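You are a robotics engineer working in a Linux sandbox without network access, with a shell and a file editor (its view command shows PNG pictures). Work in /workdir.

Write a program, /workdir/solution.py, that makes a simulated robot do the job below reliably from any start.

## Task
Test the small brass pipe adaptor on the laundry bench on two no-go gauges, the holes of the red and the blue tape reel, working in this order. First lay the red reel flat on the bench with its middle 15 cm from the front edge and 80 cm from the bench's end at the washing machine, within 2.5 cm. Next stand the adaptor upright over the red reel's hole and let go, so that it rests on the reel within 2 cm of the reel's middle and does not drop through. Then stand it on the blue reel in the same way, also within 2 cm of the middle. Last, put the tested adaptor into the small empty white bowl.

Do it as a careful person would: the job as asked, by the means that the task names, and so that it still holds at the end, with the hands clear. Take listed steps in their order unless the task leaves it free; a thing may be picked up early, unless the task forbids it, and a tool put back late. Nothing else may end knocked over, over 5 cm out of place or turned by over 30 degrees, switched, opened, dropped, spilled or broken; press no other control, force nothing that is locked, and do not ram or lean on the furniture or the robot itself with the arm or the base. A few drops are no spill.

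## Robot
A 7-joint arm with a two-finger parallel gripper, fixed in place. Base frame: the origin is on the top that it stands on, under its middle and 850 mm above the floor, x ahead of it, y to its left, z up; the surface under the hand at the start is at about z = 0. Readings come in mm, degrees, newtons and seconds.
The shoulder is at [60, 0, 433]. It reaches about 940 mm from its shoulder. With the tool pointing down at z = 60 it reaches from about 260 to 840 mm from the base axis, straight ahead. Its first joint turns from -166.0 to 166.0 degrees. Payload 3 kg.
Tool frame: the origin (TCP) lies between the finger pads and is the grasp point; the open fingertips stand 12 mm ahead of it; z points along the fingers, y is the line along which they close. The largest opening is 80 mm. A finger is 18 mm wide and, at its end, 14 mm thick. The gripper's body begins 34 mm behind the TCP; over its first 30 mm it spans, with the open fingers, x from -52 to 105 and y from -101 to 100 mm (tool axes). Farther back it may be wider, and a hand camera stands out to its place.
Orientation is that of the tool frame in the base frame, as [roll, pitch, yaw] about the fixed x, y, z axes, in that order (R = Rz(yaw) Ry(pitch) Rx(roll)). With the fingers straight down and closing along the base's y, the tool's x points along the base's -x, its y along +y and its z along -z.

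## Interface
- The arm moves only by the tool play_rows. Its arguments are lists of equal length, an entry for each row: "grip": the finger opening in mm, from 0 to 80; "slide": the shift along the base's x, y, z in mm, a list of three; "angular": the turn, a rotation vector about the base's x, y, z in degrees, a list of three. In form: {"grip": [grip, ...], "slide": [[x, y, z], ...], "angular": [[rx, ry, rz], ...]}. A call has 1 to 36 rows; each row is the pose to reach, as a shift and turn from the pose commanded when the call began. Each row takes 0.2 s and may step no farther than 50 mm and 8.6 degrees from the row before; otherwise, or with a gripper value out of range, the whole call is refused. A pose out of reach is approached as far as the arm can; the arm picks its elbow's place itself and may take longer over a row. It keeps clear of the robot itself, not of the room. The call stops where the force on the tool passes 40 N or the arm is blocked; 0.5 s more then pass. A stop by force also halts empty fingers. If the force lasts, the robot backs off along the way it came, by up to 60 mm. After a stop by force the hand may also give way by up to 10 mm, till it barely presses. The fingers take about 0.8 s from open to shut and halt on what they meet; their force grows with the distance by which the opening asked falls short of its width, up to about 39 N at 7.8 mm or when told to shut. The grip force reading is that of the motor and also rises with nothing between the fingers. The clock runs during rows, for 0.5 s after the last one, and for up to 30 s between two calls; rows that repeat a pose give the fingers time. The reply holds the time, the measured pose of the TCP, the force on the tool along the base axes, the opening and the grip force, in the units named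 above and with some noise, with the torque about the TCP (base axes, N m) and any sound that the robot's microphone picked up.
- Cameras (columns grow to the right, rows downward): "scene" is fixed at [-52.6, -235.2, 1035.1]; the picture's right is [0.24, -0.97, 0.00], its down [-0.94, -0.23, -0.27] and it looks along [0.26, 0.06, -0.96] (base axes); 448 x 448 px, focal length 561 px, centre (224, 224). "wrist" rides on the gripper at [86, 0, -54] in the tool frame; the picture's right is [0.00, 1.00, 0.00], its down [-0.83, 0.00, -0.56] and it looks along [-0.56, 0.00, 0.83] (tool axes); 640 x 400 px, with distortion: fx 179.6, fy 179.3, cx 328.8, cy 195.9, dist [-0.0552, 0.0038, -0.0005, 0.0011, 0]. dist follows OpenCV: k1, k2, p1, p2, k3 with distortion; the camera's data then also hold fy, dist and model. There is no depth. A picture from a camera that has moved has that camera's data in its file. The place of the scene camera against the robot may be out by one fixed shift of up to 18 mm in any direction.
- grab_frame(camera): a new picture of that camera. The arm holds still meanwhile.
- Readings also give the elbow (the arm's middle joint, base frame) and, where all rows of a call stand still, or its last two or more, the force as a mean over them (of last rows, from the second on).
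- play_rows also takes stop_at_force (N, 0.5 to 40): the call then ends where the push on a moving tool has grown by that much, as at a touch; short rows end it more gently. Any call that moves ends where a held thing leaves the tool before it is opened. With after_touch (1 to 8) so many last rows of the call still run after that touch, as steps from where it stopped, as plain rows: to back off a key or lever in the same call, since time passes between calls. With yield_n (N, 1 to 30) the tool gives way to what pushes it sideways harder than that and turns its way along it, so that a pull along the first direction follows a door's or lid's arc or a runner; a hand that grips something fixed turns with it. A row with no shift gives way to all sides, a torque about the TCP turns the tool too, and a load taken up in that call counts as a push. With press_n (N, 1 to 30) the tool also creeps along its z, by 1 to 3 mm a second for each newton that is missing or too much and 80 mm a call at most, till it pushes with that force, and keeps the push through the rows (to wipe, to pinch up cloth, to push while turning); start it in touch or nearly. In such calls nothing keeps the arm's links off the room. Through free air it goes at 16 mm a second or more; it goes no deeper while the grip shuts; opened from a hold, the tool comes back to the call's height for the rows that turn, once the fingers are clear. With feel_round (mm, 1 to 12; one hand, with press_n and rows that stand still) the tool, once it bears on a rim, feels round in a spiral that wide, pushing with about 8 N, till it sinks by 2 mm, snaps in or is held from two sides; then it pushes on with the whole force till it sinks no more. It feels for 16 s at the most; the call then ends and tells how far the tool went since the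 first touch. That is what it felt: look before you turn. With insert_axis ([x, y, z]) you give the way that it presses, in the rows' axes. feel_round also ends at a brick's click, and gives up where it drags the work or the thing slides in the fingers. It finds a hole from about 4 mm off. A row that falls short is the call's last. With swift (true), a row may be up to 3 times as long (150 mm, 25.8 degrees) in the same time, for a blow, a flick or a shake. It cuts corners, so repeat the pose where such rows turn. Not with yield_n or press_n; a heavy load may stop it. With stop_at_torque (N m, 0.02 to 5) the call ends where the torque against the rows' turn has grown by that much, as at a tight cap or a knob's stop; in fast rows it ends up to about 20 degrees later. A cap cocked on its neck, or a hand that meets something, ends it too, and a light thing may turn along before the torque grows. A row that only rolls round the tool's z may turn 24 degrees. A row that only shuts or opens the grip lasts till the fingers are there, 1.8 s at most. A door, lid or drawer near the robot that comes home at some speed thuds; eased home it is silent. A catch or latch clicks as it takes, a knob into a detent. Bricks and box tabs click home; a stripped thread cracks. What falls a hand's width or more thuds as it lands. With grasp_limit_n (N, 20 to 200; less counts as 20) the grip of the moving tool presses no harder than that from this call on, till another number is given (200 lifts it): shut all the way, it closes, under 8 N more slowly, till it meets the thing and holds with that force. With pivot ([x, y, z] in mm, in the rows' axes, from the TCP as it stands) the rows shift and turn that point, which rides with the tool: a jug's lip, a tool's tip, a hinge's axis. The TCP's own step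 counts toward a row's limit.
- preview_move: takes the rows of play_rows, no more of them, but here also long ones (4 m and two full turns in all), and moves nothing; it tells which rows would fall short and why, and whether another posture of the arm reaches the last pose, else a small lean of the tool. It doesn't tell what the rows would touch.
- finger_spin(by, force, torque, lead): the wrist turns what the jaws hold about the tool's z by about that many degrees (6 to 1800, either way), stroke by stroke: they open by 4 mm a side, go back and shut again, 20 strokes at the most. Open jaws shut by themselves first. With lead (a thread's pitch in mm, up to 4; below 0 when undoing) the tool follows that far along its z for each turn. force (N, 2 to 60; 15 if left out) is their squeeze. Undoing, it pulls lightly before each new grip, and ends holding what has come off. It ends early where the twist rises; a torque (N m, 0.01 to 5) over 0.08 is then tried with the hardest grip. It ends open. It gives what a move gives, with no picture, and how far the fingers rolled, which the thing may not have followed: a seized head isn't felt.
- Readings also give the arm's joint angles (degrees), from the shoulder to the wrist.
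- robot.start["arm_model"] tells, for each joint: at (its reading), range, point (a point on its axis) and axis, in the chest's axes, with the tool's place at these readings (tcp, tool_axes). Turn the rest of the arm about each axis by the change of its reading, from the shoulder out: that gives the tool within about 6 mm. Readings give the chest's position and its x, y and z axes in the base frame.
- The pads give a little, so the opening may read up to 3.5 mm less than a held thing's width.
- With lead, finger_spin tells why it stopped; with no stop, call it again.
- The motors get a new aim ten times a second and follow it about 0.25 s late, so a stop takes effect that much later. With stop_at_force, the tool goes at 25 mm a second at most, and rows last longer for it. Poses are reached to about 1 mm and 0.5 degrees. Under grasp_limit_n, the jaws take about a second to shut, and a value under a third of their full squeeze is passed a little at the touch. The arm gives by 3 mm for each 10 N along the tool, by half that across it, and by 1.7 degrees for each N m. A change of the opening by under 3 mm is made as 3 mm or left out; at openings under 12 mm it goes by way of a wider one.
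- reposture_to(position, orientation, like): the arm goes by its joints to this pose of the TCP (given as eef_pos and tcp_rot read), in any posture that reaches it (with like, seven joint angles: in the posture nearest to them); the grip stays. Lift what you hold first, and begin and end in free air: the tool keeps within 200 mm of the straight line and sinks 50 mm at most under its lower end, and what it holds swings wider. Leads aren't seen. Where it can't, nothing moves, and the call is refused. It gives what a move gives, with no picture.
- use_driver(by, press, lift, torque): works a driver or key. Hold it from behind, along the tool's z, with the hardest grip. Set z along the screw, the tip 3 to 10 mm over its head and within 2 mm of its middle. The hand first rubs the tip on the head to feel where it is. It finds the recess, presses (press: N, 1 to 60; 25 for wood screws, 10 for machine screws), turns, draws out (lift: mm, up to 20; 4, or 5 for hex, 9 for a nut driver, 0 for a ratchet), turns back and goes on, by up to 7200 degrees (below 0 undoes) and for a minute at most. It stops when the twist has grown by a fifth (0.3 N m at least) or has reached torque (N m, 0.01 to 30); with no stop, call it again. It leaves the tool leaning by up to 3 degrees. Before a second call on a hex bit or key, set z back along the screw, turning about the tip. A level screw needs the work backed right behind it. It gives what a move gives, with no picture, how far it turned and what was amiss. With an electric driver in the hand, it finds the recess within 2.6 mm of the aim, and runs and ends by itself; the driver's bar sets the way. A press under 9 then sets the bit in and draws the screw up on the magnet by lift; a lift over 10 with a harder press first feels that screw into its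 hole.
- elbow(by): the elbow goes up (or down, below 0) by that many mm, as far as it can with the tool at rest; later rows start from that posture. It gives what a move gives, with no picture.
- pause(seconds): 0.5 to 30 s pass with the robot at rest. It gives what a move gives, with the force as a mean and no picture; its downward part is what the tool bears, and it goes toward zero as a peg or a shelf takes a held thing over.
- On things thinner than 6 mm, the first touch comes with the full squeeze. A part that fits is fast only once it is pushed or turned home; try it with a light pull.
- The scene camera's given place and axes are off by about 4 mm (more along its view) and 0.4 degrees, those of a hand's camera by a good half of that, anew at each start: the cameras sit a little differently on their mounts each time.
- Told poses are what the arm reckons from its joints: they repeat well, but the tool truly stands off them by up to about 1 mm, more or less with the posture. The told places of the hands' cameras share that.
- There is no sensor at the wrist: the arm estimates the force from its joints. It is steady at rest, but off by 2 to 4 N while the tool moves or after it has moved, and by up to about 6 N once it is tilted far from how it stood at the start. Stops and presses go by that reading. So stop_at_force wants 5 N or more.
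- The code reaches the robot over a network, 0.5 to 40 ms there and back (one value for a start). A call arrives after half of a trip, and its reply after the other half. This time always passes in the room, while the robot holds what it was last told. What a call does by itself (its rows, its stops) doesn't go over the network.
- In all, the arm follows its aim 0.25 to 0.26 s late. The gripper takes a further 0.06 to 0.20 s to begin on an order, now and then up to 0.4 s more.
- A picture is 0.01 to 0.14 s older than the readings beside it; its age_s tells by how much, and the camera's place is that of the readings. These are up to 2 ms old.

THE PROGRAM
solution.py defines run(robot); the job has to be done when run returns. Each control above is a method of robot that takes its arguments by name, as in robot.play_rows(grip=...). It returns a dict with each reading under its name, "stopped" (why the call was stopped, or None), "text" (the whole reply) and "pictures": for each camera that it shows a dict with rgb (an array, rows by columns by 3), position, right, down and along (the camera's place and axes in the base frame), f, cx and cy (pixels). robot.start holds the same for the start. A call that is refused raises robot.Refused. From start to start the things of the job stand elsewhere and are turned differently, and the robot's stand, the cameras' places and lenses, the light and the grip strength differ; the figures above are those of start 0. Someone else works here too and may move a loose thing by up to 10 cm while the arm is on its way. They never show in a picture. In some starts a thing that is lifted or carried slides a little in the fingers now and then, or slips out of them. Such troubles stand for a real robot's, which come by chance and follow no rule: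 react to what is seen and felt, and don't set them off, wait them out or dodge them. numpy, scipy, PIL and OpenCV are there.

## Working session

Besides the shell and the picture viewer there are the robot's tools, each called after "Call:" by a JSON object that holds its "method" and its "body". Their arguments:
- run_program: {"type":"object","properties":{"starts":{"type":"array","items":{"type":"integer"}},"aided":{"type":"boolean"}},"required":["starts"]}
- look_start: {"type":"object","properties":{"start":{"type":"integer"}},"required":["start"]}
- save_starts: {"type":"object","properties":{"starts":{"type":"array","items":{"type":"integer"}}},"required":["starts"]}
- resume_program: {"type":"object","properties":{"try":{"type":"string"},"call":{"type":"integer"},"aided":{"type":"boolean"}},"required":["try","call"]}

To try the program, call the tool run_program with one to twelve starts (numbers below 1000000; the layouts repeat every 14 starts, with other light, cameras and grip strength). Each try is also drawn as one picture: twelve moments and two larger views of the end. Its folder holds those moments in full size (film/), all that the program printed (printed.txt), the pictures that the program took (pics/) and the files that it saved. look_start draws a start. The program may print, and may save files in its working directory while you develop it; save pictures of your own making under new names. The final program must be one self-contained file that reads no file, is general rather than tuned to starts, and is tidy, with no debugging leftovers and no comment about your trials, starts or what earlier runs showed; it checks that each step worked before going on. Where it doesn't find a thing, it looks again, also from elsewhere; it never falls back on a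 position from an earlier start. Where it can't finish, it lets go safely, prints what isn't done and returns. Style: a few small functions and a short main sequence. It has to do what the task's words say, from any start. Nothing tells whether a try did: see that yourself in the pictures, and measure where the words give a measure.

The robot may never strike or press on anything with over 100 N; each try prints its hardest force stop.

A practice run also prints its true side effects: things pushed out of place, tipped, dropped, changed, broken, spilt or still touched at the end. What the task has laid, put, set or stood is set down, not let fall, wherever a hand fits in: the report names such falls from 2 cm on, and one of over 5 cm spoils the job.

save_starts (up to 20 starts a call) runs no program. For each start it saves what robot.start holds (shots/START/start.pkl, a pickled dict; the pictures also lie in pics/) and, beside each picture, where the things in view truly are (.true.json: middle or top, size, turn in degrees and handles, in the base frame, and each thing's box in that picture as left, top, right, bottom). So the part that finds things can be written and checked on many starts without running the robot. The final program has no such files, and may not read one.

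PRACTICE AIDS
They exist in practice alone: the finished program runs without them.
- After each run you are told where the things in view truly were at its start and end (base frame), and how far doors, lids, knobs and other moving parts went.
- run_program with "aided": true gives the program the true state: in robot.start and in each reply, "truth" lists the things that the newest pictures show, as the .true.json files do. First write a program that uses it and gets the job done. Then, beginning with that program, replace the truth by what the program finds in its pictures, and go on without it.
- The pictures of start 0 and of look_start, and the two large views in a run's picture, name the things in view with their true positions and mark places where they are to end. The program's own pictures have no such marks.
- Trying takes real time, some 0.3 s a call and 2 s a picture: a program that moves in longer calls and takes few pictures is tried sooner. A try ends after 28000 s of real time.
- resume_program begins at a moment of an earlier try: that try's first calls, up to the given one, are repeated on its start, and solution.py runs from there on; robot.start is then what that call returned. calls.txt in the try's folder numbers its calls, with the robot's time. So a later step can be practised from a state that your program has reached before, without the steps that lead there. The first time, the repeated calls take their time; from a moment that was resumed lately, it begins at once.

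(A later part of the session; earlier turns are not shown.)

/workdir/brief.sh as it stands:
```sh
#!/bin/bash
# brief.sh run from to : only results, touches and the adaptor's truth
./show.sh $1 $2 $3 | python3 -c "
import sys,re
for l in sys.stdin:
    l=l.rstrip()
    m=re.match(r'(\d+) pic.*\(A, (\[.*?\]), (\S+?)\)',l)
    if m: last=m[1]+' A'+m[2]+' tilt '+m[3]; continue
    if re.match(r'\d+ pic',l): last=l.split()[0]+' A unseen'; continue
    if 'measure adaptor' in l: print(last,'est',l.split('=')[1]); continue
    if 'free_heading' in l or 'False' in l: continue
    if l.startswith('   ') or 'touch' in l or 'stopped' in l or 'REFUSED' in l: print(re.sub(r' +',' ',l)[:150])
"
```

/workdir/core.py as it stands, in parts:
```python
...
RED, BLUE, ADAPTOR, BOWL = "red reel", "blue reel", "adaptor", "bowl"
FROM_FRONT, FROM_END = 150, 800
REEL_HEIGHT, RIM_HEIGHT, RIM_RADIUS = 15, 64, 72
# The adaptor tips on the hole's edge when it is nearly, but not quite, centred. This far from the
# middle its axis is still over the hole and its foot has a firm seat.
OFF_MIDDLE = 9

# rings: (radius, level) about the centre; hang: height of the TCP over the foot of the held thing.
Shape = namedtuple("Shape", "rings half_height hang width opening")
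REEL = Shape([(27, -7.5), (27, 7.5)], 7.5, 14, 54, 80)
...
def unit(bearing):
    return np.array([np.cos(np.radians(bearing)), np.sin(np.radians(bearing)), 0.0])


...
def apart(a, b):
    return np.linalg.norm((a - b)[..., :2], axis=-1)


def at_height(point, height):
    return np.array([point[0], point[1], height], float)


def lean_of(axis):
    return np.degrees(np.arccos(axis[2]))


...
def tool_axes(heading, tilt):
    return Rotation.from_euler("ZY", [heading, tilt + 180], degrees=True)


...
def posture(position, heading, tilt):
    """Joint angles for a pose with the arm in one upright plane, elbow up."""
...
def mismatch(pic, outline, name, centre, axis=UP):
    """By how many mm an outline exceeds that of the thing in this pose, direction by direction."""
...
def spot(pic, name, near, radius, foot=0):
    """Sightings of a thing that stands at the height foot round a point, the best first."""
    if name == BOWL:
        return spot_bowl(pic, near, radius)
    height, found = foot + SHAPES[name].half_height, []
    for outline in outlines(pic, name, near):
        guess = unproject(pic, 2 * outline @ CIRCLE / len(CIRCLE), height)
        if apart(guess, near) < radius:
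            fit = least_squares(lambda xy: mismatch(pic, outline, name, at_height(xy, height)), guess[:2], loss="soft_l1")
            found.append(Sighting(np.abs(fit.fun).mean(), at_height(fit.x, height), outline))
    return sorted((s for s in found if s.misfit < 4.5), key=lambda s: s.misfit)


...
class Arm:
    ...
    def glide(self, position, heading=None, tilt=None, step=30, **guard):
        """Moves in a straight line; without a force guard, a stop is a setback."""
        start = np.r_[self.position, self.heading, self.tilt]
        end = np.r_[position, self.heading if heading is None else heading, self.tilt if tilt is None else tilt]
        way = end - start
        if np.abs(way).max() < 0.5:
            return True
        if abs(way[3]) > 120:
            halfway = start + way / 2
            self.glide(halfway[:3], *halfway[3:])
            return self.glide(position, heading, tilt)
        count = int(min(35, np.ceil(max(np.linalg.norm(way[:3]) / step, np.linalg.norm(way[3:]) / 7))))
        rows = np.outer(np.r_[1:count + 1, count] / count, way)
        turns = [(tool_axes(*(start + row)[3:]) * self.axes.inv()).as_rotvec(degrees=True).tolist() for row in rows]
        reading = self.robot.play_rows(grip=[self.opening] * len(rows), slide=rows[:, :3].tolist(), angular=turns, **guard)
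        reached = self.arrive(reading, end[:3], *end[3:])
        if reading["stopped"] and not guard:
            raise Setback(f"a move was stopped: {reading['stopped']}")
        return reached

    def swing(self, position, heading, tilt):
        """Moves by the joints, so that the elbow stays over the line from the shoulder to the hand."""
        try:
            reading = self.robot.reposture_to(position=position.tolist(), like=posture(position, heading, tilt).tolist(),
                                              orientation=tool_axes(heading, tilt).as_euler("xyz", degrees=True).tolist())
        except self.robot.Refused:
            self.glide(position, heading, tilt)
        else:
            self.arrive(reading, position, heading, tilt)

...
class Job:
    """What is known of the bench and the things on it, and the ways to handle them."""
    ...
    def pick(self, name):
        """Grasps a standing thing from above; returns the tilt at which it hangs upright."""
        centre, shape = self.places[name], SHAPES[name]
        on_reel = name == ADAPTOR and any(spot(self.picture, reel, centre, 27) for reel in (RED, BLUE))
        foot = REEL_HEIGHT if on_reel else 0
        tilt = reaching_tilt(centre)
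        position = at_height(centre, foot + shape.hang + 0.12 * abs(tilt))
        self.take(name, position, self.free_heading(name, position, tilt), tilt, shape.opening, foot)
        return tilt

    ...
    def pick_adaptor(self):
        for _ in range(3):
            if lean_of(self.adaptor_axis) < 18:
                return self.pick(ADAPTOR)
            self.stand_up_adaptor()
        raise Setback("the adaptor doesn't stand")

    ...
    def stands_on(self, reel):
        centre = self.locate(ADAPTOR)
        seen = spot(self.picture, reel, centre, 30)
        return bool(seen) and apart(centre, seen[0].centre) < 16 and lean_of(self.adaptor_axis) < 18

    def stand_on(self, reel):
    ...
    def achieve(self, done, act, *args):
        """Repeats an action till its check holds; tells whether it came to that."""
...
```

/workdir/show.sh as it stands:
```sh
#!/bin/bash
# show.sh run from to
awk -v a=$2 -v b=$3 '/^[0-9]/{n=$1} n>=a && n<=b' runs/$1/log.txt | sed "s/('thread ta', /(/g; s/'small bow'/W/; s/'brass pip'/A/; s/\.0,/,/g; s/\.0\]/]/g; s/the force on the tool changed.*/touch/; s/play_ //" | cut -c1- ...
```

```bash
cd /workdir; grep -c "SHORT\|TWISTED" runs/022_*/log.txt; grep -h "SHORT\|TWISTED" runs/022_*/log.txt | cut -c1-200; ./brief.sh 022_start5 40 170 | cut -c1-130; echo; ./show.sh 022_start12 176 200 | grep -v "free_head" | cut -c1-150
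```

```text
runs/022_start10/log.txt:0
runs/022_start12/log.txt:0
runs/022_start13/log.txt:0
runs/022_start3/log.txt:2
runs/022_start5/log.txt:0
runs/022_start6/log.txt:0
   ! SHORT (array([589.5, 712.8, 125. ]), np.float64(233.39570612908554), np.float64(35.0)) [590.8 707.1 125.9]
   ! SHORT (array([589.5, 712.8, 125. ]),) [588.5 712.  132.7]
40 t 54.1 [439.2, 434.9, 13.9] [-179.9, -0.2, 49.2] w 53.2 F [-0.2, 0.3, 2.5] q356 [1, -4, 17] stopped in row 20: touch
 > set_down [439. 434.2 0. ] 228.9 0.0 = None
 > measure red reel [439. 434.2 7.5] = [438.5 435.5 7.5]
 > reel_laid = True
49 A[491, 538, 17] tilt 0 est  [490.1 537.8  18. ] lean 3
 > take adaptor [490.1 537.8 35.5] 231.4 0.0 50 0 = None
 > measure red reel [438.5 435.5 7.5] = [438.3 435.6 7.5]
 > measure red reel [438.3 435.6 7.5] = [438.3 435.7 7.5]
62 t 80.2 [440, 433.3, 50.5] [179.6, 0.3, 48.7] w 19.6 F [0.3, 0.8, 0.7] q356 [2, -5, 20] stopped in row 14: touch
 > set_down [440.2 434.1 15. ] 229.0 0.0 = None
70 A[440, 437, 19] tilt 0 est  [437.7 436.8  21.8] lean 12
 > stands_on red reel = True
74 A[440, 437, 19] tilt 0 est  [437.9 437.   21.9] lean 12
 ! take the fingers missed the adaptor
87 A[440, 437, 19] tilt 0 est  [438.1 436.7  21.7] lean 17
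 ! take the fingers missed the adaptor
100 A[440, 437, 19] tilt 0 est  [437.9 436.6  21.8] lean 22
 > take adaptor [441.9 440.5 36.7] 223.9 -0.0 40 = None
111 t 144.3 [328.8, 417, 38.3] [-179.5, -21.8, -122.8] w 19.5 F [-1.3, 0.4, 1.5] q356 [-29, 34, 48] stopped in row 18: touch
 > set_down [329.2 416.9 0. ] 57.2 21.6 = None
120 A[319, 406, 17] tilt 0 est  [317.4 406.2  17.4] lean 1
 > take adaptor [317.4 406.2 35.5] 237.6 0.0 50 0 = None
 > measure blue reel [427.9 323.4 7.5] = [434.6 322.7 7.5]
 > measure blue reel [434.6 322.7 7.5] = [434.5 323. 7.5]
134 t 173.5 [441.4, 316.5, 50.5] [179.8, 0, 40.7] w 20.0 F [-0.6, -0.5, 1.3] q356 [-1, 2, 9] stopped in row 14: touch
 > set_down [440.4 316.2 15. ] 220.7 0.0 = None
142 A[442, 317, 32] tilt 0 est  [440.1 317.7  32.7] lean 2
 > stands_on blue reel = True
 > measure bowl [559.3 647.7 64. ] = [557.3 647.7 64. ]
148 A[442, 317, 32] tilt 0 est  [440.3 317.7  33. ] lean 1
 > take adaptor [440.3 317.7 50.5] 179.9 0.0 50 15 = None
 > measure bowl [557.3 647.7 64. ] = [559.3 647.7 64. ]
 > measure bowl [559.3 647.7 64. ] = [559.3 647.7 64. ]
 > measure bowl [559.3 647.7 64. ] = [559.3 647.7 64. ]
 > in_bowl = True
 > measure red reel [438.3 435.7 7.5] = [437.8 437.3 7.5]
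 > reel_laid = True

176 t 232.5 [437.6, 380.4, 125.2] [179.9, 0, -4.8] w 49.6 F [0.6, -0.1, -0.4] q356 [-5, 7, 21] 
177 t 233.2 [437.4, 380.4, 125.1] [179.9, 0, -4.7] w 49.6 F [0.6, -0.1, -0.4] q356 [-5, 7, 21] 
178 t 234.3 [437.6, 379.6, 90.3] [179.9, 0, -4.7] w 49.6 F [-0.8, -0.2, 1] q356 [-4, 7, 18] 
179 pic wrist [([480, 475, 8], 0), (A, [440, 380, 32], 0), ([433, 386, 8], 0), (W, [588, 652, 33], 0)]
180 t 235.3 [437.8, 380.6, 90.3] [179.9, 0, -4.7] w 49.6 F [-1, -0.5, 0.6] q356 [-4, 7, 18] 
181 t 237.6 [438.4, 380.4, 50.5] [179.9, 0, -4.7] w 49.6 F [-0.6, 1.1, -0.4] q356 [-4, 9, 14] 
182 t 238.9 [438.4, 380.5, 50.6] [180, 0, -4.7] w 19.5 F [-0.6, 1.2, -0.4] q356 [-4, 9, 14] 
   > take adaptor [438.4 380.6  50.5] 175.2 0.0 50 15 = None 
183 t 240.2 [437.9, 380.1, 117.9] [179.9, 0, -4.7] w 19.5 F [-0.9, 0.6, 0.1] q356 [-5, 7, 20] 
184 t 242.9 [564.4, 625.6, 125.1] [179.7, -14.7, 51.2] w 19.5 F [0.5, 0.8, -0.9] q356 [5, -8, 35] 
185 pic wrist [([480, 475, 8], 0), (A, [568, 630, 107], 15), ([434, 386, 8], 0), (W, [588, 652, 33], 0)]
   > measure bowl [587.6 653.6  64. ] = [585.6 653.6  64. ] 
186 pause t 244.5 [564.5, 625.6, 125.1] [179.7, -14.6, 51.2] w 19.5 F [0.6, 0.9, -0.9] q356 [5, -8, 35] 
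187 t 245.4 [562.5, 626.2, 125.2] [179.6, -14.2, 51.2] w 19.5 F [1.2, 0.2, -1.7] q356 [5, -8, 36] 
188 pic wrist [([480, 475, 8], 0), (A, [567, 631, 108], 14), ([434, 386, 8], 0), (W, [588, 652, 33], 0)]
   > measure bowl [585.6 653.6  64. ] = [585.6 653.6  64. ] 
189 t 246.6 [574.2, 640, 118.1] [-179.9, -23.5, 51.2] w 19.5 F [0.6, 1.2, -0.8] q356 [5, -9, 23] 
190 t 252.7 [574.6, 640, 50.4] [-179.9, -23.4, 51.1] w 19.5 F [-0.9, 0.7, 2.1] q356 [5, -10, 22] 
191 t 253.6 [574.6, 640, 50.4] [-179.9, -23.4, 51.1] w 30.4 F [-0.9, 0.6, 2.5] q356 [5, -10, 22] 
192 t 254.9 [574.3, 640.2, 80.5] [180, -23.4, 51.1] w 30.4 F [-1.2, 0.6, 0.3] q356 [6, -10, 22] 
193 t 256.1 [574.4, 640.2, 125.2] [-179.9, -23.4, 51.2] w 30.4 F [0.2, -0.7, 0.5] q356 [5, -8, 24] 
194 t 257.0 [574.4, 640.2, 125.2] [-179.9, -23.4, 51.2] w 50.4 F [0.3, -0.7, 0.5] q356 [5, -8, 24] 
195 t 258.1 [562.4, 626.3, 125.8] [179.6, -14.2, 51.2] w 50.4 F [0.3, -0.9, -0.2] q356 [5, -8, 36] 
196 pic wrist [([480, 475, 8], 0), (A, [601, 675, 17], 90), ([434, 386, 8], 0), (W, [589, 653, 33], 0)]
   > measure bowl [585.6 653.6  64. ] = [587.6 653.6  64. ] 
   > in_bowl = True 
197 t 260.2 [453.7, 447.8, 124.6] [-179.9, -0.3, 49] w 50.4 F [-0.2, -1.5, 1.2] q356 [6, -8, 28] 
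198 pic wrist [([480, 475, 8], 0), (A, [601, 675, 17], 90), ([434, 386, 8], 0), (W, [589, 653, 33], 0)]
   > measure red reel [478.7 475.    7.5] = [478.7 474.8   7.5] 
   > reel_laid = True 
```

```bash
cd /workdir; grep -h -B1 "stands_on.*True" runs/019_*/log.txt runs/022_*/log.txt runs/018_*/log.txt | grep "measure adaptor" | sed 's/.*= \[//; s/\]//' | awk '{print $3}' | sort -n | tr '\n' ' '; python3 - <<'E'
s=open('core.py').read()
def rep(a,b):
    global s
    assert s.count(a)==1,(s.count(a),a)
    s=s.replace(a,b)
rep("""        on_reel = name == ADAPTOR and any(spot(self.picture, reel, centre, 27) for reel in (RED, BLUE))
""","""        on_reel = centre[2] > RAISED and any(spot(self.picture, reel, centre, 27) for reel in (RED, BLUE))
""")
rep("""        seen = spot(self.picture, reel, centre, 30)
        return bool(seen) and apart(centre, seen[0].centre) < 16 and lean_of(self.adaptor_axis) < 18
""","""        on_middle = any(apart(centre, seen.centre) < 16 for seen in spot(self.picture, reel, centre, 30))
        return on_middle and centre[2] > RAISED and lean_of(self.adaptor_axis) < 18
""")
rep("""OFF_MIDDLE = 9
""","""OFF_MIDDLE = 9
# The adaptor's centre is higher than this only where it stands on top of a reel.
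RAISED = 25
""")
open('core.py','w').write(s)
E
grep -h "find_goal\|find_front" runs/020_start10/log.txt
(cat core.py; cat <<'E'

def run(robot):
    robot.start['pictures'] = robot.grab_frame(camera='scene')['pictures']
    job = Job(robot)
    job.arm.opening = 50
    job.edge, job.front, job.goal = np.array([325., 440, 0]) + 106 * unit(135) * 0, 135.0, np.array([430., 432, 0])
    job.edge = job.goal + 150 * unit(135)
    job.places[BOWL] = np.array([648.7, 718.9, 64]); job.places[ADAPTOR] = np.array([347., 336, 17])
    print(job.achieve(job.stands_on, job.stand_on, BLUE), job.achieve(job.in_bowl, job.put_in_bowl))
E
cat hook.py) > solution.py
```

```text
21.8 24.2 27.4 28. 28.8 30.1 30.2 30.4 30.5 30.6 30.8 30.9 30.9 31. 31.5 31.6 31.8 31.9 31.9 32. 32.1 32.1 32.1 32.6 32.6 32.7 32.8 32.9 33.4 33.9 34. 34.1 35. 35.5 35.9 36.3    > find_front_edge = (array([256.7, 468.7,   0. ]), np.float64(135.4)) 
   > find_goal = [430.9 431.7   0. ] grep: runs/018_*/log.txt: No such file or directory
```

Call:
{"method": "resume_program", "body": {"try": "020_start10", "call": 135, "aided": true}}

```text
start 10: the program ran to its end; ended at 251 s after 56 calls; force stops 0; side effects: none; picture: runs/023_start10/film.png
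truly, at the start (base frame, mm): thread tape reel middle [312.0, 356.0, 8.0], turned 38.0 degrees; laundry bench top [576.0, 265.0, 0.0], turned -135.0 degrees; brass pipe fitting middle [298.0, 239.0, 17.0], turned 118.0 degrees; thread tape reel middle [431.0, 347.0, 8.0], turned -135.0 degrees; small bowl middle [630.0, 694.0, 33.0], turned -10.0 degrees; stain brush middle [449.0, 216.0, 17.0], turned -127.0 degrees; rechargeable battery middle [512.0, 286.0, 7.0], turned -135.0 degrees; olive soap bar middle [375.0, 134.0, 15.0], turned -141.0 degrees; rechargeable battery middle [579.0, 332.0, 7.0], turned -135.0 degrees
truly, at the end (base frame, mm): thread tape reel middle [429.0, 432.0, 8.0], turned 32.0 degrees; laundry bench top [576.0, 265.0, 0.0], turned -135.0 degrees; brass pipe fitting middle [627.0, 686.0, 21.0], turned 25.0 degrees; thread tape reel middle [428.0, 344.0, 8.0], turned -150.0 degrees; small bowl middle [648.0, 715.0, 33.0], turned -13.0 degrees; bangle middle [707.0, 453.0, 4.0], turned -135.0 degrees; right arm of the reading glasses middle [814.0, 559.0, 15.0], turned to -0.0 degrees (shut 0.0, open 92.0); finger ring middle [629.0, 417.0, 4.0], turned -135.0 degrees; reading glasses middle [810.0, 562.0, 8.0], turned -131.0 degrees; left arm of the reading glasses middle [814.0, 558.0, 9.0], turned to -0.0 degrees (shut 0.0, open 92.0); rechargeable battery middle [579.0, 332.0, 7.0], turned -135.0 degrees; ultrasonic start button middle [864.0, 460.0, 33.0], slid to -0.0 (shut 0.0, open 3.0); rechargeable battery middle [512.0, 286.0, 7.0], turned -135.0 degrees; ultrasonic bath lid middle [868.0, 363.0, 136.0], turned to -0.0 degrees (shut 0.0, open 105.0); ultrasonic bath middle [870.0, 361.0, 66.0], turned -135.0 degrees
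truly, parts that move: dosing scale tare button slides from 0 (shut) to 2 (open) mm: -0 at the start, -0 to -0 on the way, -0 at the end; washing liquid dispenser pump slides from 0 (shut) to 13 (open) mm: -0 at the start, -0 to -0 on the way, -0 at the end; right arm of the reading glasses turns from 0 (shut) to 92 (open) degrees: -0 at the start, -0 to -0 on the way, -0 at the end; hand washer crank turns from 0 (shut) to 360 (open) degrees: 0 at the start, 0 to 0 on the way, 0 at the end; ultrasonic bath lid turns from 0 (shut) to 105 (open) degrees: -0 at the start, -0 to -0 on the way, -0 at the end; right charger spring contact slides from 0 (shut) to 4 (open) mm: -0 at the start, -0 to -0 on the way, -0 at the end; left charger spring contact slides from 0 (shut) to 4 (open) mm: -0 at the start, -0 to -0 on the way, -0 at the end; left arm of the reading glasses turns from 0 (shut) to 92 (open) degrees: -0 at the start, -0 to -0 on the way, -0 at the end
True True
```

```bash
cd /workdir; ./show.sh 023_start10 0 18 | grep -v " pic " | cut -c1-150; grep -B3 -A3 "stands_on.*True" runs/019_*/log.txt runs/022_*/log.txt | grep -B1 -A1 "measure adaptor.*= \[.* 2[1-8]\.[0-9]*\] lean" | sed "s/('thread ta', /(/g; s/'small bow'/W/; s/'brass pip'/A/" | cut -c1-220
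```

```text
2 t 183.8 [389.6, 271.7, 125] [-179.8, 0.4, 39.3] w 50.0 F [-0.4, -0.1, 0.6] q356 [-31, -140, -33] 
   ! TWISTED
3 t 185.1 [389.2, 270.9, 169.3] [-179.7, -0.3, 39.3] w 50.0 F [-0.5, -0.9, 1] q356 [-16, -163, -33] 
   ! TWISTED
4 repos t 189.7 [389.4, 271.4, 169.7] [-179.9, -0.1, 39.4] w 50.0 F [-1, 0.6, 0.6] q356 [2, -1, 16] 
5 t 190.8 [389.1, 271.3, 124.6] [-179.9, -0.1, 39.4] w 50.0 F [0.1, 0.3, 1.2] q356 [2, -3, 10] 
7 t 192.5 [275.7, 367.6, 124.8] [179.7, -0.1, 59.5] w 50.0 F [0.3, -0.9, 1.2] q356 [3, -9, 10] 
   > measure adaptor [347. 336.  17.] = [347.8 336.7  16.5] lean 2
   > stands_on blue reel = False 
   > free_heading adaptor [347.8 336.7  35.5] 0.0 = 209.48009056193337 
9 t 194.4 [347.4, 336.5, 124.8] [-179.9, -0.1, 29.6] w 50.0 F [0.1, -0.4, -0.1] q356 [-1, 2, 11] 
10 t 195.1 [347.2, 336.6, 124.9] [-179.9, -0.1, 29.7] w 50.0 F [0.2, -0.8, 0] q356 [-1, 2, 11] 
11 t 196.2 [347.6, 335.8, 75.5] [-179.9, -0.1, 29.7] w 50.0 F [0, -0.1, 0.6] q356 [0, 1, 5] 
13 t 197.2 [348.2, 336.5, 75.6] [-179.9, -0.1, 29.7] w 50.0 F [-0.7, -0.1, 1.4] q356 [0, 1, 5] 
14 t 199.5 [348.2, 337, 35.4] [-179.9, -0.1, 29.7] w 50.0 F [0, -1.1, 1.4] q356 [0, 0, 1] 
15 t 200.6 [348.2, 337, 35.4] [-179.9, -0.1, 29.7] w 19.6 F [0.1, -0.9, 1.2] q356 [0, 0, 1] 
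   > take adaptor [347.8 336.7  35.5] 209.5 0.0 50 0 = None 
16 t 201.7 [348.2, 337, 77.2] [-179.9, -0.1, 29.7] w 19.6 F [0.6, 0, 0.1] q356 [0, 2, 5] 
17 t 203.0 [402.1, 324.9, 77.3] [179.8, 0, 43.2] w 19.6 F [-0.8, 0.2, -0.3] q356 [1, -6, 9] 
   > measure blue reel [427.4 349.    7.5] = [426.1 343.7   7.5] 
runs/019_start42/log.txt-57 pic wrist [([257.0, -256.0, 8.0], 0), (A, [248.0, -260.0, 32.0], 0), ([363.0, -292.0, 8.0], 0), (W, [121.0, -200.0, 33.0], 0)]
runs/019_start42/log.txt-   > measure adaptor [ 248.2 -261.2   32. ] = [ 246.  -259.8   27.4] lean 1
runs/019_start42/log.txt:   > stands_on red reel = True 
--
runs/019_start42/log.txt-84 pic wrist [([257.0, -256.0, 8.0], 0), (A, [354.0, -298.0, 32.0], 0), ([363.0, -292.0, 8.0], 0), (W, [121.0, -200.0, 33.0], 0)]
runs/019_start42/log.txt-   > measure adaptor [ 355.  -298.8   32. ] = [ 352.7 -298.3   28.8] lean 5
runs/019_start42/log.txt:   > stands_on blue reel = True 
--
runs/022_start10/log.txt-57 pic wrist [([432.0, 432.0, 8.0], 0), (A, [430.0, 437.0, 27.0], 25), ([431.0, 347.0, 8.0], 0), (W, [630.0, 694.0, 33.0], 0)]
runs/022_start10/log.txt-   > measure adaptor [432.3 430.5  32. ] = [427.  435.7  24.2] lean 18
runs/022_start10/log.txt:   > stands_on red reel = True 
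--
runs/022_start5/log.txt-70 pic wrist [([440.0, 438.0, 8.0], 0), (A, [440.0, 437.0, 19.0], 0), ([436.0, 323.0, 8.0], 0), (W, [561.0, 647.0, 33.0], 0)]
runs/022_start5/log.txt-   > measure adaptor [440.2 434.1  32. ] = [437.7 436.8  21.8] lean 12
runs/022_start5/log.txt:   > stands_on red reel = True 
```

```bash
cd /workdir; cat > t11.py <<'E'
import re,glob,numpy as np
rows=[]
for f in sorted(glob.glob('runs/0[12]*/log.txt')):
    if int(f[5:8])<15: continue
    last=None
    for l in open(f):
        if re.match(r'\d+ pic',l):
            m=re.search(r"'brass pip', \[(.*?)\], (\S+?)\)",l); last=(np.array(eval('['+m[1]+']')),eval(m[2])) if m else None
        m=re.search(r'measure adaptor.*= \[(.*?)\] lean (\d+)',l)
        if m and last is not None and last[1] is not None: rows.append((f[5:16],last[0][2],last[1],float(m[1].split()[2]),int(m[2]),np.linalg.norm(np.array(m[1].split()[:2],float)-last[0][:2])))
for lab,sel in (('bench',lambda r:r[2]<3 and r[1]==17),('on top',lambda r:r[2]<3 and r[1]>30)):
    R=[r for r in rows if sel(r)]
    print(lab,len(R),'lean',sorted(r[4] for r in R)[-15:],'z',np.round(np.percentile([r[3] for r in R],[0,2,10,50,90,98,100]),1),'xy',np.round(np.percentile([r[5] for r in R],[50,90,100]),1))
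print([(r[1],r[2],r[3],r[4]) for r in rows if 3<=r[2]<60])
print([r for r in rows if r[2]<3 and r[4]>8])
E
python3 t11.py
```

```text
bench 61 lean [2, 2, 2, 2, 2, 2, 2, 2, 3, 3, 3, 3, 3, 3, 4] z [11.1 11.3 12.  16.5 19.3 20.7 20.8] xy [2.1 3.7 5.4]
on top 109 lean [4, 4, 4, 4, 4, 4, 4, 4, 5, 5, 5, 5, 6, 7, 9] z [25.  25.4 26.6 31.6 34.7 36.  36.3] xy [1.9 3.9 5.7]
[(np.float64(26.0), 29, 25.7, 35), (np.float64(27.0), 34, 26.7, 25), (np.float64(27.0), 25, 24.1, 17), (np.float64(27.0), 25, 23.8, 20), (np.float64(27.0), 18, 27.5, 19), (np.float64(27.0), 37, 19.7, 29), (np.float64(26.0), 36, 22.8, 38), (np.float64(27.0), 25, 24.2, 18), (np.float64(27.0), 25, 24.3, 20), (np.float64(27.0), 26, 26.4, 25), (np.float64(27.0), 24, 25.2, 21), (np.float64(27.0), 26, 26.1, 24), (np.float64(27.0), 22, 25.5, 21), (np.float64(26.0), 31, 26.4, 30), (np.float64(27.0), 31, 24.7, 27), (np.float64(27.0), 30, 26.0, 27), (np.float64(27.0), 32, 29.4, 33), (np.float64(27.0), 28, 31.1, 29)]
[('019_start51', np.float64(32.0), 0, 36.3, 9, np.float64(4.2485291572496005)), ('022_start5/', np.float64(19.0), 0, 21.8, 12, np.float64(2.3086792761230495)), ('022_start5/', np.float64(19.0), 0, 21.9, 12, np.float64(2.1000000000000227)), ('022_start5/', np.float64(19.0), 0, 21.7, 17, np.float64(1.923538406167114)), ('022_start5/', np.float64(19.0), 0, 21.8, 22, np.float64(2.137755832643213))]
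```

```bash
cd /workdir; python3 - <<'E'
s=open('core.py').read()
def rep(a,b):
    global s
    assert s.count(a)==1,(s.count(a),a)
    s=s.replace(a,b)
rep("on_reel = centre[2] > RAISED and any(","on_reel = name == ADAPTOR and any(")
rep("return on_middle and centre[2] > RAISED and lean_of(self.adaptor_axis) < 18","return on_middle and lean_of(self.adaptor_axis) < UPRIGHT_LEAN")
rep("if lean_of(self.adaptor_axis) < 18:","if lean_of(self.adaptor_axis) < UPRIGHT_LEAN:")
rep("""# The adaptor's centre is higher than this only where it stands on top of a reel.
RAISED = 25
""","")
rep("REEL_HEIGHT, RIM_HEIGHT, RIM_RADIUS = 15, 64, 72\n","REEL_HEIGHT, RIM_HEIGHT, RIM_RADIUS = 15, 64, 72\nUPRIGHT_LEAN = 12\n")
open('core.py','w').write(s)
E
cp core.py solution.py; python3 -m pyflakes solution.py 2>&1 | head; awk 'length>120{print FILENAME": "FNR": "length}' solution.py; wc -l solution.py
```

```text
python3.13: No module named pyflakes
solution.py: 180: 122
solution.py: 313: 123
solution.py: 322: 121
solution.py: 323: 122
706 solution.py
```

```bash
cd /workdir; python3 - <<'E'
s=open('core.py').read()
def rep(a,b):
    global s
    assert s.count(a)==1,(s.count(a),a)
    s=s.replace(a,b)
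rep("""            fit = least_squares(lambda xy: mismatch(pic, outline, name, at_height(xy, height)), guess[:2], loss="soft_l1")
""","""            fit = least_squares(lambda xy: mismatch(pic, outline, name, at_height(xy, height)), guess[:2],
                                loss="soft_l1")
""")
rep("""        reading = self.robot.play_rows(grip=[self.opening] * len(rows), slide=rows[:, :3].tolist(), angular=turns, **guard)
""","""        grips, slides = [self.opening] * len(rows), rows[:, :3].tolist()
        reading = self.robot.play_rows(grip=grips, slide=slides, angular=turns, **guard)
""")
rep("""        try:
            reading = self.robot.reposture_to(position=position.tolist(), like=posture(position, heading, tilt).tolist(),
                                              orientation=tool_axes(heading, tilt).as_euler("xyz", degrees=True).tolist())
""","""        angles = tool_axes(heading, tilt).as_euler("xyz", degrees=True).tolist()
        joints = posture(position, heading, tilt).tolist()
        try:
            reading = self.robot.reposture_to(position=position.tolist(), orientation=angles, like=joints)
""")
open('core.py','w').write(s)
import ast,re
names={n.id for n in ast.walk(ast.parse(s)) if isinstance(n,ast.Name)}|{n.name for n in ast.walk(ast.parse(s)) if isinstance(n,ast.FunctionDef)}
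print('used once:',[n for n in names if len(re.findall(r'\b'+n+r'\b',s))==1])
E
cp core.py solution.py; cp core.py core_v4.py; awk 'length>120' solution.py; python3 -c "import solution"; md5sum solution.py
```

```text
used once: ['sorted', 'dict', 'map', 'int', 'bool', 'Exception']
fe2fe265b022e3ebac17b9db962cd915  solution.py
```

Call:
{"method": "run_program", "body": {"starts": [140,141,142,143,144,145,146]}}

```text
start 140: the program ran to its end; ended at 137 s after 111 calls; force stops 0; side effects: none; picture: runs/024_start140/film.png
truly, at the start (base frame, mm): thread tape reel middle [366.0, -402.0, 8.0], turned -129.0 degrees; laundry bench top [442.0, -131.0, 0.0], turned -45.0 degrees; brass pipe fitting middle [387.0, -472.0, 17.0], turned -46.0 degrees; thread tape reel middle [363.0, -292.0, 8.0], turned 136.0 degrees; small bowl middle [121.0, -200.0, 33.0], turned 87.0 degrees; ultrasonic bath lid middle [345.0, 161.0, 136.0], turned to -0.0 degrees (shut 0.0, open 105.0)
truly, at the end (base frame, mm): thread tape reel middle [274.0, -273.0, 8.0], turned -128.0 degrees; laundry bench top [442.0, -131.0, 0.0], turned -45.0 degrees; thread tape reel middle [363.0, -292.0, 8.0], turned 135.0 degrees; small bowl middle [121.0, -199.0, 33.0], turned 87.0 degrees; rechargeable battery middle [375.0, -128.0, 7.0], turned -45.0 degrees; finger ring middle [290.0, -78.0, 4.0], turned -45.0 degrees; rechargeable battery middle [421.0, -195.0, 7.0], turned -45.0 degrees; stain brush middle [491.0, -258.0, 17.0], turned -37.0 degrees; bangle middle [255.0, 0.0, 4.0], turned -45.0 degrees; left charger spring contact middle [497.0, -77.0, 23.0], slid to -0.0 (shut 0.0, open 4.0); right charger spring contact middle [531.0, -111.0,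 23.0], slid to -0.0 (shut 0.0, open 4.0); olive soap bar middle [573.0, -332.0, 15.0], turned -51.0 degrees; battery charger middle [537.0, -71.0, 16.0], turned -45.0 degrees; right arm of the reading glasses middle [149.0, 107.0, 15.0], turned to -0.0 degrees (shut 0.0, open 92.0); reading glasses middle [145.0, 103.0, 8.0], turned -41.0 degrees; left arm of the reading glasses middle [149.0, 107.0, 9.0], turned to -0.0 degrees (shut 0.0, open 92.0)
truly, parts that move: ultrasonic bath lid turns from 0 (shut) to 105 (open) degrees: -0 at the start, -0 to -0 on the way, -0 at the end; right charger spring contact slides from 0 (shut) to 4 (open) mm: -0 at the start, -0 to -0 on the way, -0 at the end; left charger spring contact slides from 0 (shut) to 4 (open) mm: -0 at the start, -0 to -0 on the way, -0 at the end; dosing scale tare button slides from 0 (shut) to 2 (open) mm: -0 at the start, -0 to -0 on the way, -0 at the end; washing liquid dispenser pump slides from 0 (shut) to 13 (open) mm: -0 at the start, -0 to -0 on the way, -0 at the end; left arm of the reading glasses turns from 0 (shut) to 92 (open) degrees: -0 at the start, -0 to -0 on the way, -0 at the end; right arm of the reading glasses turns from 0 (shut) to 92 (open) degrees: -0 at the start, -0 to -0 on the way, -0 at the end; ultrasonic start button slides from 0 (shut) to 3 (open) mm: -0 at the start, -0 to -0 on the way, -0 at the end
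Done: measure out the red reel's place
Done: lay the red reel there
Done: stand the adaptor on the red reel
Done: stand the adaptor on the blue reel
Done: put the adaptor into the bowl
Done: see that the red reel is still at its place

start 141: the program ran to its end; ended at 143 s after 111 calls; force stops 0; side effects: none; picture: runs/024_start141/film.png
truly, at the start (base frame, mm): thread tape reel middle [505.0, 33.0, 8.0], turned -79.0 degrees; laundry bench top [645.0, -220.0, 0.0], turned 180.0 degrees; brass pipe fitting middle [803.0, -22.0, 17.0], turned -125.0 degrees; thread tape reel middle [600.0, -60.0, 8.0], turned 180.0 degrees; small bowl middle [942.0, 54.0, 33.0], turned 41.0 degrees; dosing cup middle [290.0, -190.0, 49.0], turned 180.0 degrees; dosing scale tare button middle [315.0, -344.0, 19.0], slid to -0.0 (shut 0.0, open 2.0); olive soap bar middle [410.0, -170.0, 15.0], turned 174.0 degrees; dosing scale middle [370.0, -430.0, 9.0], turned 180.0 degrees; battery charger plug middle [560.0, -578.0, 210.0], turned 180.0 degrees; washing liquid dispenser middle [190.0, -450.0, 87.0], turned 180.0 degrees; stain brush middle [520.0, -165.0, 17.0], turned -172.0 degrees; battery charger middle [620.0, -330.0, 16.0], turned 180.0 degrees; capsule bowl middle [130.0, -210.0, 26.0], turned 180.0 degrees; battery charger cord middle [585.0, -519.0, 44.0]; rechargeable battery middle [614.0, -160.0, 7.0], turned 180.0 degrees
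truly, at the end (base frame, mm): thread tape reel middle [674.0, 1.0, 8.0], turned -83.0 degrees; laundry bench top [645.0, -220.0, 0.0], turned 180.0 degrees; brass pipe fitting middle [915.0, 48.0, 17.0], turned -87.0 degrees; thread tape reel middle [599.0, -61.0, 8.0], turned 180.0 degrees; small bowl middle [941.0, 54.0, 33.0], turned 41.0 degrees; rechargeable battery middle [614.0, -160.0, 7.0], turned 180.0 degrees; rechargeable battery middle [694.0, -175.0, 7.0], turned 180.0 degrees; stain brush middle [520.0, -165.0, 17.0], turned -172.0 degrees; finger ring middle [790.0, -150.0, 4.0], turned 180.0 degrees; olive soap bar middle [410.0, -170.0, 15.0], turned 174.0 degrees; left charger spring contact middle [644.0, -297.0, 23.0], slid to -0.0 (shut 0.0, open 4.0); bangle middle [870.0, -180.0, 4.0], turned 180.0 degrees; right charger spring contact middle [596.0, -297.0, 23.0], slid to -0.0 (shut 0.0, open 4.0); battery charger middle [620.0, -330.0, 16.0], turned 180.0 degrees; dosing cup middle [290.0, -190.0, 49.0], turned 180.0 degrees; reading glasses middle [1020.0, -175.0, 8.0], turned -176.0 degrees
truly, parts that move: dosing scale tare button slides from 0 (shut) to 2 (open) mm: -0 at the start, -0 to -0 on the way, -0 at the end; washing liquid dispenser pump slides from 0 (shut) to 13 (open) mm: -0 at the start, -0 to -0 on the way, -0 at the end; right arm of the reading glasses turns from 0 (shut) to 92 (open) degrees: -0 at the start, -0 to -0 on the way, -0 at the end; left arm of the reading glasses turns from 0 (shut) to 92 (open) degrees: -0 at the start, -0 to -0 on the way, -0 at the end; ultrasonic start button slides from 0 (shut) to 3 (open) mm: -0 at the start, -0 to -0 on the way, -0 at the end; ultrasonic bath lid turns from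 0 (shut) to 105 (open) degrees: -0 at the start, -0 to -0 on the way, -0 at the end; left charger spring contact slides from 0 (shut) to 4 (open) mm: -0 at the start, -0 to -0 on the way, -0 at the end; right charger spring contact slides from 0 (shut) to 4 (open) mm: -0 at the start, -0 to -0 on the way, -0 at the end
Done: measure out the red reel's place
Done: lay the red reel there
Done: stand the adaptor on the red reel
Done: stand the adaptor on the blue reel
Done: put the adaptor into the bowl
Done: see that the red reel is still at its place

start 142: the program ran to its end; ended at 142 s after 113 calls; force stops 0; side effects: none; picture: runs/024_start142/film.png
truly, at the start (base frame, mm): thread tape reel middle [324.0, 337.0, 8.0], turned -127.0 degrees; laundry bench top [576.0, 265.0, 0.0], turned -135.0 degrees; brass pipe fitting middle [341.0, 503.0, 17.0], turned -105.0 degrees; thread tape reel middle [431.0, 347.0, 8.0], turned -135.0 degrees; small bowl middle [509.0, 604.0, 33.0], turned -164.0 degrees; washing liquid dispenser pump middle [410.0, -212.0, 202.0], slid to -0.0 (shut 0.0, open 13.0); dosing cup middle [304.0, 35.0, 49.0], turned -135.0 degrees; olive soap bar middle [375.0, 134.0, 15.0], turned -141.0 degrees; dosing scale tare button middle [431.0, -56.0, 19.0], slid to -0.0 (shut 0.0, open 2.0); stain brush middle [449.0, 216.0, 17.0], turned -127.0 degrees; battery charger plug middle [769.0, -48.0, 210.0], turned -135.0 degrees; dosing scale middle [530.0, -78.0, 9.0], turned -135.0 degrees; battery charger middle [636.0, 170.0, 16.0], turned -135.0 degrees; washing liquid dispenser middle [417.0, -219.0, 87.0], turned -135.0 degrees; rechargeable battery middle [512.0, 286.0, 7.0], turned -135.0 degrees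; battery charger cord middle [745.0, 12.0, 44.0]
truly, at the end (base frame, mm): thread tape reel middle [442.0, 443.0, 8.0], turned -139.0 degrees; laundry bench top [576.0, 265.0, 0.0], turned -135.0 degrees; brass pipe fitting middle [508.0, 606.0, 21.0], turned -42.0 degrees; thread tape reel middle [431.0, 347.0, 8.0], turned -135.0 degrees; small bowl middle [509.0, 604.0, 33.0], turned -164.0 degrees; rechargeable battery middle [512.0, 286.0, 7.0], turned -135.0 degrees; rechargeable battery middle [579.0, 332.0, 7.0], turned -135.0 degrees; stain brush middle [449.0, 216.0, 17.0], turned -127.0 degrees; finger ring middle [629.0, 417.0, 4.0], turned -135.0 degrees; olive soap bar middle [375.0, 134.0, 15.0], turned -141.0 degrees; bangle middle [707.0, 453.0, 4.0], turned -135.0 degrees; left charger spring contact middle [630.0, 210.0, 23.0], slid to -0.0 (shut 0.0, open 4.0); right charger spring contact middle [596.0, 176.0, 23.0], slid to -0.0 (shut 0.0, open 4.0); battery charger middle [636.0, 170.0, 16.0], turned -135.0 degrees; dosing cup middle [304.0, 35.0, 49.0], turned -135.0 degrees; reading glasses middle [810.0, 562.0, 8.0], turned -131.0 degrees
truly, parts that move: washing liquid dispenser pump slides from 0 (shut) to 13 (open) mm: -0 at the start, -0 to -0 on the way, -0 at the end; dosing scale tare button slides from 0 (shut) to 2 (open) mm: -0 at the start, -0 to -0 on the way, -0 at the end; right arm of the reading glasses turns from 0 (shut) to 92 (open) degrees: -0 at the start, -0 to -0 on the way, -0 at the end; left arm of the reading glasses turns from 0 (shut) to 92 (open) degrees: -0 at the start, -0 to -0 on the way, -0 at the end; ultrasonic start button slides from 0 (shut) to 3 (open) mm: -0 at the start, -0 to -0 on the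 way, -0 at the end; ultrasonic bath lid turns from 0 (shut) to 105 (open) degrees: -0 at the start, -0 to -0 on the way, -0 at the end; left charger spring contact slides from 0 (shut) to 4 (open) mm: -0 at the start, -0 to -0 on the way, -0 at the end; right charger spring contact slides from 0 (shut) to 4 (open) mm: -0 at the start, -0 to -0 on the way, -0 at the end
Done: measure out the red reel's place
Done: lay the red reel there
Done: stand the adaptor on the red reel
Done: stand the adaptor on the blue reel
Done: put the adaptor into the bowl
Done: see that the red reel is still at its place

start 143: the program ran to its end; ended at 137 s after 112 calls; force stops 0; side effects: none; picture: runs/024_start143/film.png
truly, at the start (base frame, mm): thread tape reel middle [297.0, 364.0, 8.0], turned -49.0 degrees; laundry bench top [576.0, 265.0, 0.0], turned -135.0 degrees; brass pipe fitting middle [308.0, 449.0, 17.0], turned 80.0 degrees; thread tape reel middle [431.0, 347.0, 8.0], turned -135.0 degrees; small bowl middle [677.0, 628.0, 33.0], turned -12.0 degrees; stain brush middle [449.0, 216.0, 17.0], turned -127.0 degrees; olive soap bar middle [375.0, 134.0, 15.0], turned -141.0 degrees; rechargeable battery middle [512.0, 286.0, 7.0], turned -135.0 degrees; dosing cup middle [304.0, 35.0, 49.0], turned -135.0 degrees; rechargeable battery middle [579.0, 332.0, 7.0], turned -135.0 degrees
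truly, at the end (base frame, mm): thread tape reel middle [440.0, 438.0, 8.0], turned -58.0 degrees; laundry bench top [576.0, 265.0, 0.0], turned -135.0 degrees; brass pipe fitting middle [663.0, 613.0, 17.0], turned 50.0 degrees; thread tape reel middle [431.0, 347.0, 8.0], turned -135.0 degrees; small bowl middle [676.0, 628.0, 33.0], turned -12.0 degrees; rechargeable battery middle [512.0, 286.0, 7.0], turned -135.0 degrees; rechargeable battery middle [579.0, 332.0, 7.0], turned -135.0 degrees; stain brush middle [449.0, 216.0, 17.0], turned -127.0 degrees; finger ring middle [629.0, 417.0, 4.0], turned -135.0 degrees; olive soap bar middle [375.0, 134.0, 15.0], turned -141.0 degrees; left charger spring contact middle [630.0, 210.0, 23.0], slid to -0.0 (shut 0.0, open 4.0); right charger spring contact middle [596.0, 176.0, 23.0], slid to -0.0 (shut 0.0, open 4.0); bangle middle [707.0, 453.0, 4.0], turned -135.0 degrees; battery charger middle [636.0, 170.0, 16.0], turned -135.0 degrees; dosing cup middle [304.0, 35.0, 49.0], turned -135.0 degrees; reading glasses middle [810.0, 562.0, 8.0], turned -131.0 degrees
truly, parts that move: dosing scale tare button slides from 0 (shut) to 2 (open) mm: -0 at the start, -0 to -0 on the way, -0 at the end; washing liquid dispenser pump slides from 0 (shut) to 13 (open) mm: -0 at the start, -0 to -0 on the way, -0 at the end; right charger spring contact slides from 0 (shut) to 4 (open) mm: -0 at the start, -0 to -0 on the way, -0 at the end; right arm of the reading glasses turns from 0 (shut) to 92 (open) degrees: -0 at the start, -0 to -0 on the way, -0 at the end; left arm of the reading glasses turns from 0 (shut) to 92 (open) degrees: -0 at the start, -0 to -0 on the way, -0 at the end; ultrasonic start button slides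 from 0 (shut) to 3 (open) mm: -0 at the start, -0 to -0 on the way, -0 at the end; ultrasonic bath lid turns from 0 (shut) to 105 (open) degrees: -0 at the start, -0 to -0 on the way, -0 at the end; left charger spring contact slides from 0 (shut) to 4 (open) mm: -0 at the start, -0 to -0 on the way, -0 at the end
Done: measure out the red reel's place
Done: lay the red reel there
Done: stand the adaptor on the red reel
Done: stand the adaptor on the blue reel
Done: put the adaptor into the bowl
Done: see that the red reel is still at its place

start 144: the program ran to its end; ended at 148 s after 116 calls; force stops 0; side effects: none; picture: runs/024_start144/film.png
truly, at the start (base frame, mm): thread tape reel middle [325.0, 285.0, 8.0], turned 179.0 degrees; laundry bench top [576.0, 265.0, 0.0], turned -135.0 degrees; brass pipe fitting middle [388.0, 511.0, 17.0], turned -102.0 degrees; thread tape reel middle [433.0, 320.0, 8.0], turned 89.0 degrees; small bowl middle [570.0, 533.0, 33.0], turned -59.0 degrees; stain brush middle [449.0, 216.0, 17.0], turned -127.0 degrees; rechargeable battery middle [512.0, 286.0, 7.0], turned -135.0 degrees; olive soap bar middle [375.0, 134.0, 15.0], turned -141.0 degrees; rechargeable battery middle [579.0, 332.0, 7.0], turned -135.0 degrees; battery charger middle [636.0, 170.0, 16.0], turned -135.0 degrees; dosing cup middle [304.0, 35.0, 49.0], turned -135.0 degrees; finger ring middle [629.0, 417.0, 4.0], turned -135.0 degrees
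truly, at the end (base frame, mm): thread tape reel middle [448.0, 438.0, 8.0], turned 0.0 degrees; laundry bench top [576.0, 265.0, 0.0], turned -135.0 degrees; brass pipe fitting middle [568.0, 535.0, 21.0], turned -39.0 degrees; thread tape reel middle [433.0, 321.0, 8.0], turned 89.0 degrees; small bowl middle [570.0, 533.0, 33.0], turned -59.0 degrees; rechargeable battery middle [512.0, 286.0, 7.0], turned -135.0 degrees; rechargeable battery middle [579.0, 332.0, 7.0], turned -135.0 degrees; stain brush middle [449.0, 216.0, 17.0], turned -127.0 degrees; finger ring middle [629.0, 417.0, 4.0], turned -135.0 degrees; olive soap bar middle [375.0, 134.0, 15.0], turned -141.0 degrees; left charger spring contact middle [630.0, 210.0, 23.0], slid to -0.0 (shut 0.0, open 4.0); right charger spring contact middle [596.0, 176.0, 23.0], slid to -0.0 (shut 0.0, open 4.0); bangle middle [707.0, 453.0, 4.0], turned -135.0 degrees; battery charger middle [636.0, 170.0, 16.0], turned -135.0 degrees; dosing cup middle [304.0, 35.0, 49.0], turned -135.0 degrees; reading glasses middle [810.0, 562.0, 8.0], turned -131.0 degrees
truly, parts that move: dosing scale tare button slides from 0 (shut) to 2 (open) mm: -0 at the start, -0 to -0 on the way, -0 at the end; washing liquid dispenser pump slides from 0 (shut) to 13 (open) mm: -0 at the start, -0 to -0 on the way, -0 at the end; right charger spring contact slides from 0 (shut) to 4 (open) mm: -0 at the start, -0 to -0 on the way, -0 at the end; right arm of the reading glasses turns from 0 (shut) to 92 (open) degrees: -0 at the start, -0 to -0 on the way, -0 at the end; left arm of the reading glasses turns from 0 (shut) to 92 (open) degrees: -0 at the start, -0 to -0 on the way, -0 at the end; ultrasonic start button slides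 from 0 (shut) to 3 (open) mm: -0 at the start, -0 to -0 on the way, -0 at the end; ultrasonic bath lid turns from 0 (shut) to 105 (open) degrees: -0 at the start, -0 to -0 on the way, -0 at the end; left charger spring contact slides from 0 (shut) to 4 (open) mm: -0 at the start, -0 to -0 on the way, -0 at the end
Done: measure out the red reel's place
Done: lay the red reel there
Done: stand the adaptor on the red reel
Done: stand the adaptor on the blue reel
Done: put the adaptor into the bowl
Done: see that the red reel is still at its place

start 145: the program ran to its end; ended at 142 s after 111 calls; force stops 0; side effects: none; picture: runs/024_start145/film.png
truly, at the start (base frame, mm): thread tape reel middle [358.0, 378.0, 8.0], turned -36.0 degrees; laundry bench top [576.0, 265.0, 0.0], turned -135.0 degrees; brass pipe fitting middle [491.0, 538.0, 17.0], turned -171.0 degrees; thread tape reel middle [436.0, 323.0, 8.0], turned 122.0 degrees; small bowl middle [561.0, 647.0, 33.0], turned -165.0 degrees; stain brush middle [449.0, 216.0, 17.0], turned -127.0 degrees; olive soap bar middle [375.0, 134.0, 15.0], turned -141.0 degrees; rechargeable battery middle [512.0, 286.0, 7.0], turned -135.0 degrees; dosing cup middle [304.0, 35.0, 49.0], turned -135.0 degrees; rechargeable battery middle [579.0, 332.0, 7.0], turned -135.0 degrees
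truly, at the end (base frame, mm): thread tape reel middle [436.0, 434.0, 8.0], turned 12.0 degrees; laundry bench top [576.0, 265.0, 0.0], turned -135.0 degrees; brass pipe fitting middle [562.0, 650.0, 21.0], turned -70.0 degrees; thread tape reel middle [436.0, 323.0, 8.0], turned 122.0 degrees; small bowl middle [561.0, 647.0, 33.0], turned -165.0 degrees; rechargeable battery middle [512.0, 286.0, 7.0], turned -135.0 degrees; rechargeable battery middle [579.0, 332.0, 7.0], turned -135.0 degrees; stain brush middle [449.0, 216.0, 17.0], turned -127.0 degrees; finger ring middle [629.0, 417.0, 4.0], turned -135.0 degrees; olive soap bar middle [375.0, 134.0, 15.0], turned -141.0 degrees; left charger spring contact middle [630.0, 210.0, 23.0], slid to -0.0 (shut 0.0, open 4.0); right charger spring contact middle [596.0, 176.0, 23.0], slid to -0.0 (shut 0.0, open 4.0); bangle middle [707.0, 453.0, 4.0], turned -135.0 degrees; battery charger middle [636.0, 170.0, 16.0], turned -135.0 degrees; dosing cup middle [304.0, 35.0, 49.0], turned -135.0 degrees; reading glasses middle [810.0, 562.0, 8.0], turned -131.0 degrees
truly, parts that move: dosing scale tare button slides from 0 (shut) to 2 (open) mm: -0 at the start, -0 to -0 on the way, -0 at the end; washing liquid dispenser pump slides from 0 (shut) to 13 (open) mm: -0 at the start, -0 to -0 on the way, -0 at the end; right charger spring contact slides from 0 (shut) to 4 (open) mm: -0 at the start, -0 to -0 on the way, -0 at the end; left charger spring contact slides from 0 (shut) to 4 (open) mm: -0 at the start, -0 to -0 on the way, -0 at the end; right arm of the reading glasses turns from 0 (shut) to 92 (open) degrees: -0 at the start, -0 to -0 on the way, -0 at the end; left arm of the reading glasses turns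 from 0 (shut) to 92 (open) degrees: -0 at the start, -0 to -0 on the way, -0 at the end; ultrasonic start button slides from 0 (shut) to 3 (open) mm: -0 at the start, -0 to -0 on the way, -0 at the end; ultrasonic bath lid turns from 0 (shut) to 105 (open) degrees: -0 at the start, -0 to -0 on the way, -0 at the end
Done: measure out the red reel's place
Done: lay the red reel there
Done: stand the adaptor on the red reel
Done: stand the adaptor on the blue reel
Done: put the adaptor into the bowl
Done: see that the red reel is still at its place

start 146: the program ran to its end; ended at 145 s after 113 calls; force stops 0; side effects: none; picture: runs/024_start146/film.png
truly, at the start (base frame, mm): thread tape reel middle [318.0, 389.0, 8.0], turned -135.0 degrees; laundry bench top [612.0, 301.0, 0.0], turned -135.0 degrees; brass pipe fitting middle [240.0, 339.0, 17.0], turned 99.0 degrees; thread tape reel middle [456.0, 366.0, 8.0], turned -144.0 degrees; small bowl middle [616.0, 587.0, 33.0], turned -18.0 degrees; stain brush middle [484.0, 251.0, 17.0], turned -127.0 degrees; rechargeable battery middle [547.0, 322.0, 7.0], turned -135.0 degrees; olive soap bar middle [410.0, 170.0, 15.0], turned -141.0 degrees; rechargeable battery middle [615.0, 368.0, 7.0], turned -135.0 degrees; dosing cup middle [339.0, 71.0, 49.0], turned -135.0 degrees
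truly, at the end (base frame, mm): thread tape reel middle [477.0, 476.0, 8.0], turned 167.0 degrees; laundry bench top [612.0, 301.0, 0.0], turned -135.0 degrees; brass pipe fitting middle [615.0, 592.0, 21.0], turned 168.0 degrees; thread tape reel middle [456.0, 366.0, 8.0], turned -144.0 degrees; small bowl middle [616.0, 587.0, 33.0], turned -18.0 degrees; rechargeable battery middle [547.0, 322.0, 7.0], turned -135.0 degrees; rechargeable battery middle [615.0, 368.0, 7.0], turned -135.0 degrees; stain brush middle [484.0, 251.0, 17.0], turned -127.0 degrees; finger ring middle [665.0, 453.0, 4.0], turned -135.0 degrees; olive soap bar middle [410.0, 170.0, 15.0], turned -141.0 degrees; left charger spring contact middle [665.0, 246.0, 23.0], slid to -0.0 (shut 0.0, open 4.0); right charger spring contact middle [631.0, 212.0, 23.0], slid to -0.0 (shut 0.0, open 4.0); bangle middle [742.0, 488.0, 4.0], turned -135.0 degrees; battery charger middle [672.0, 205.0, 16.0], turned -135.0 degrees; dosing cup middle [339.0, 71.0, 49.0], turned -135.0 degrees; reading glasses middle [845.0, 598.0, 8.0], turned -131.0 degrees
truly, parts that move: dosing scale tare button slides from 0 (shut) to 2 (open) mm: -0 at the start, -0 to -0 on the way, -0 at the end; washing liquid dispenser pump slides from 0 (shut) to 13 (open) mm: -0 at the start, -0 to -0 on the way, -0 at the end; right arm of the reading glasses turns from 0 (shut) to 92 (open) degrees: -0 at the start, -0 to -0 on the way, -0 at the end; left arm of the reading glasses turns from 0 (shut) to 92 (open) degrees: -0 at the start, -0 to -0 on the way, -0 at the end; ultrasonic bath lid turns from 0 (shut) to 105 (open) degrees: -0 at the start, -0 to -0 on the way, -0 at the end; ultrasonic start button slides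 from 0 (shut) to 3 (open) mm: -0 at the start, -0 to -0 on the way, -0 at the end; left charger spring contact slides from 0 (shut) to 4 (open) mm: -0 at the start, -0 to -0 on the way, -0 at the end; right charger spring contact slides from 0 (shut) to 4 (open) mm: -0 at the start, -0 to -0 on the way, -0 at the end
Done: measure out the red reel's place
Done: lay the red reel there
Done: stand the adaptor on the red reel
Done: stand the adaptor on the blue reel
Done: put the adaptor into the bowl
Done: see that the red reel is still at its place
```

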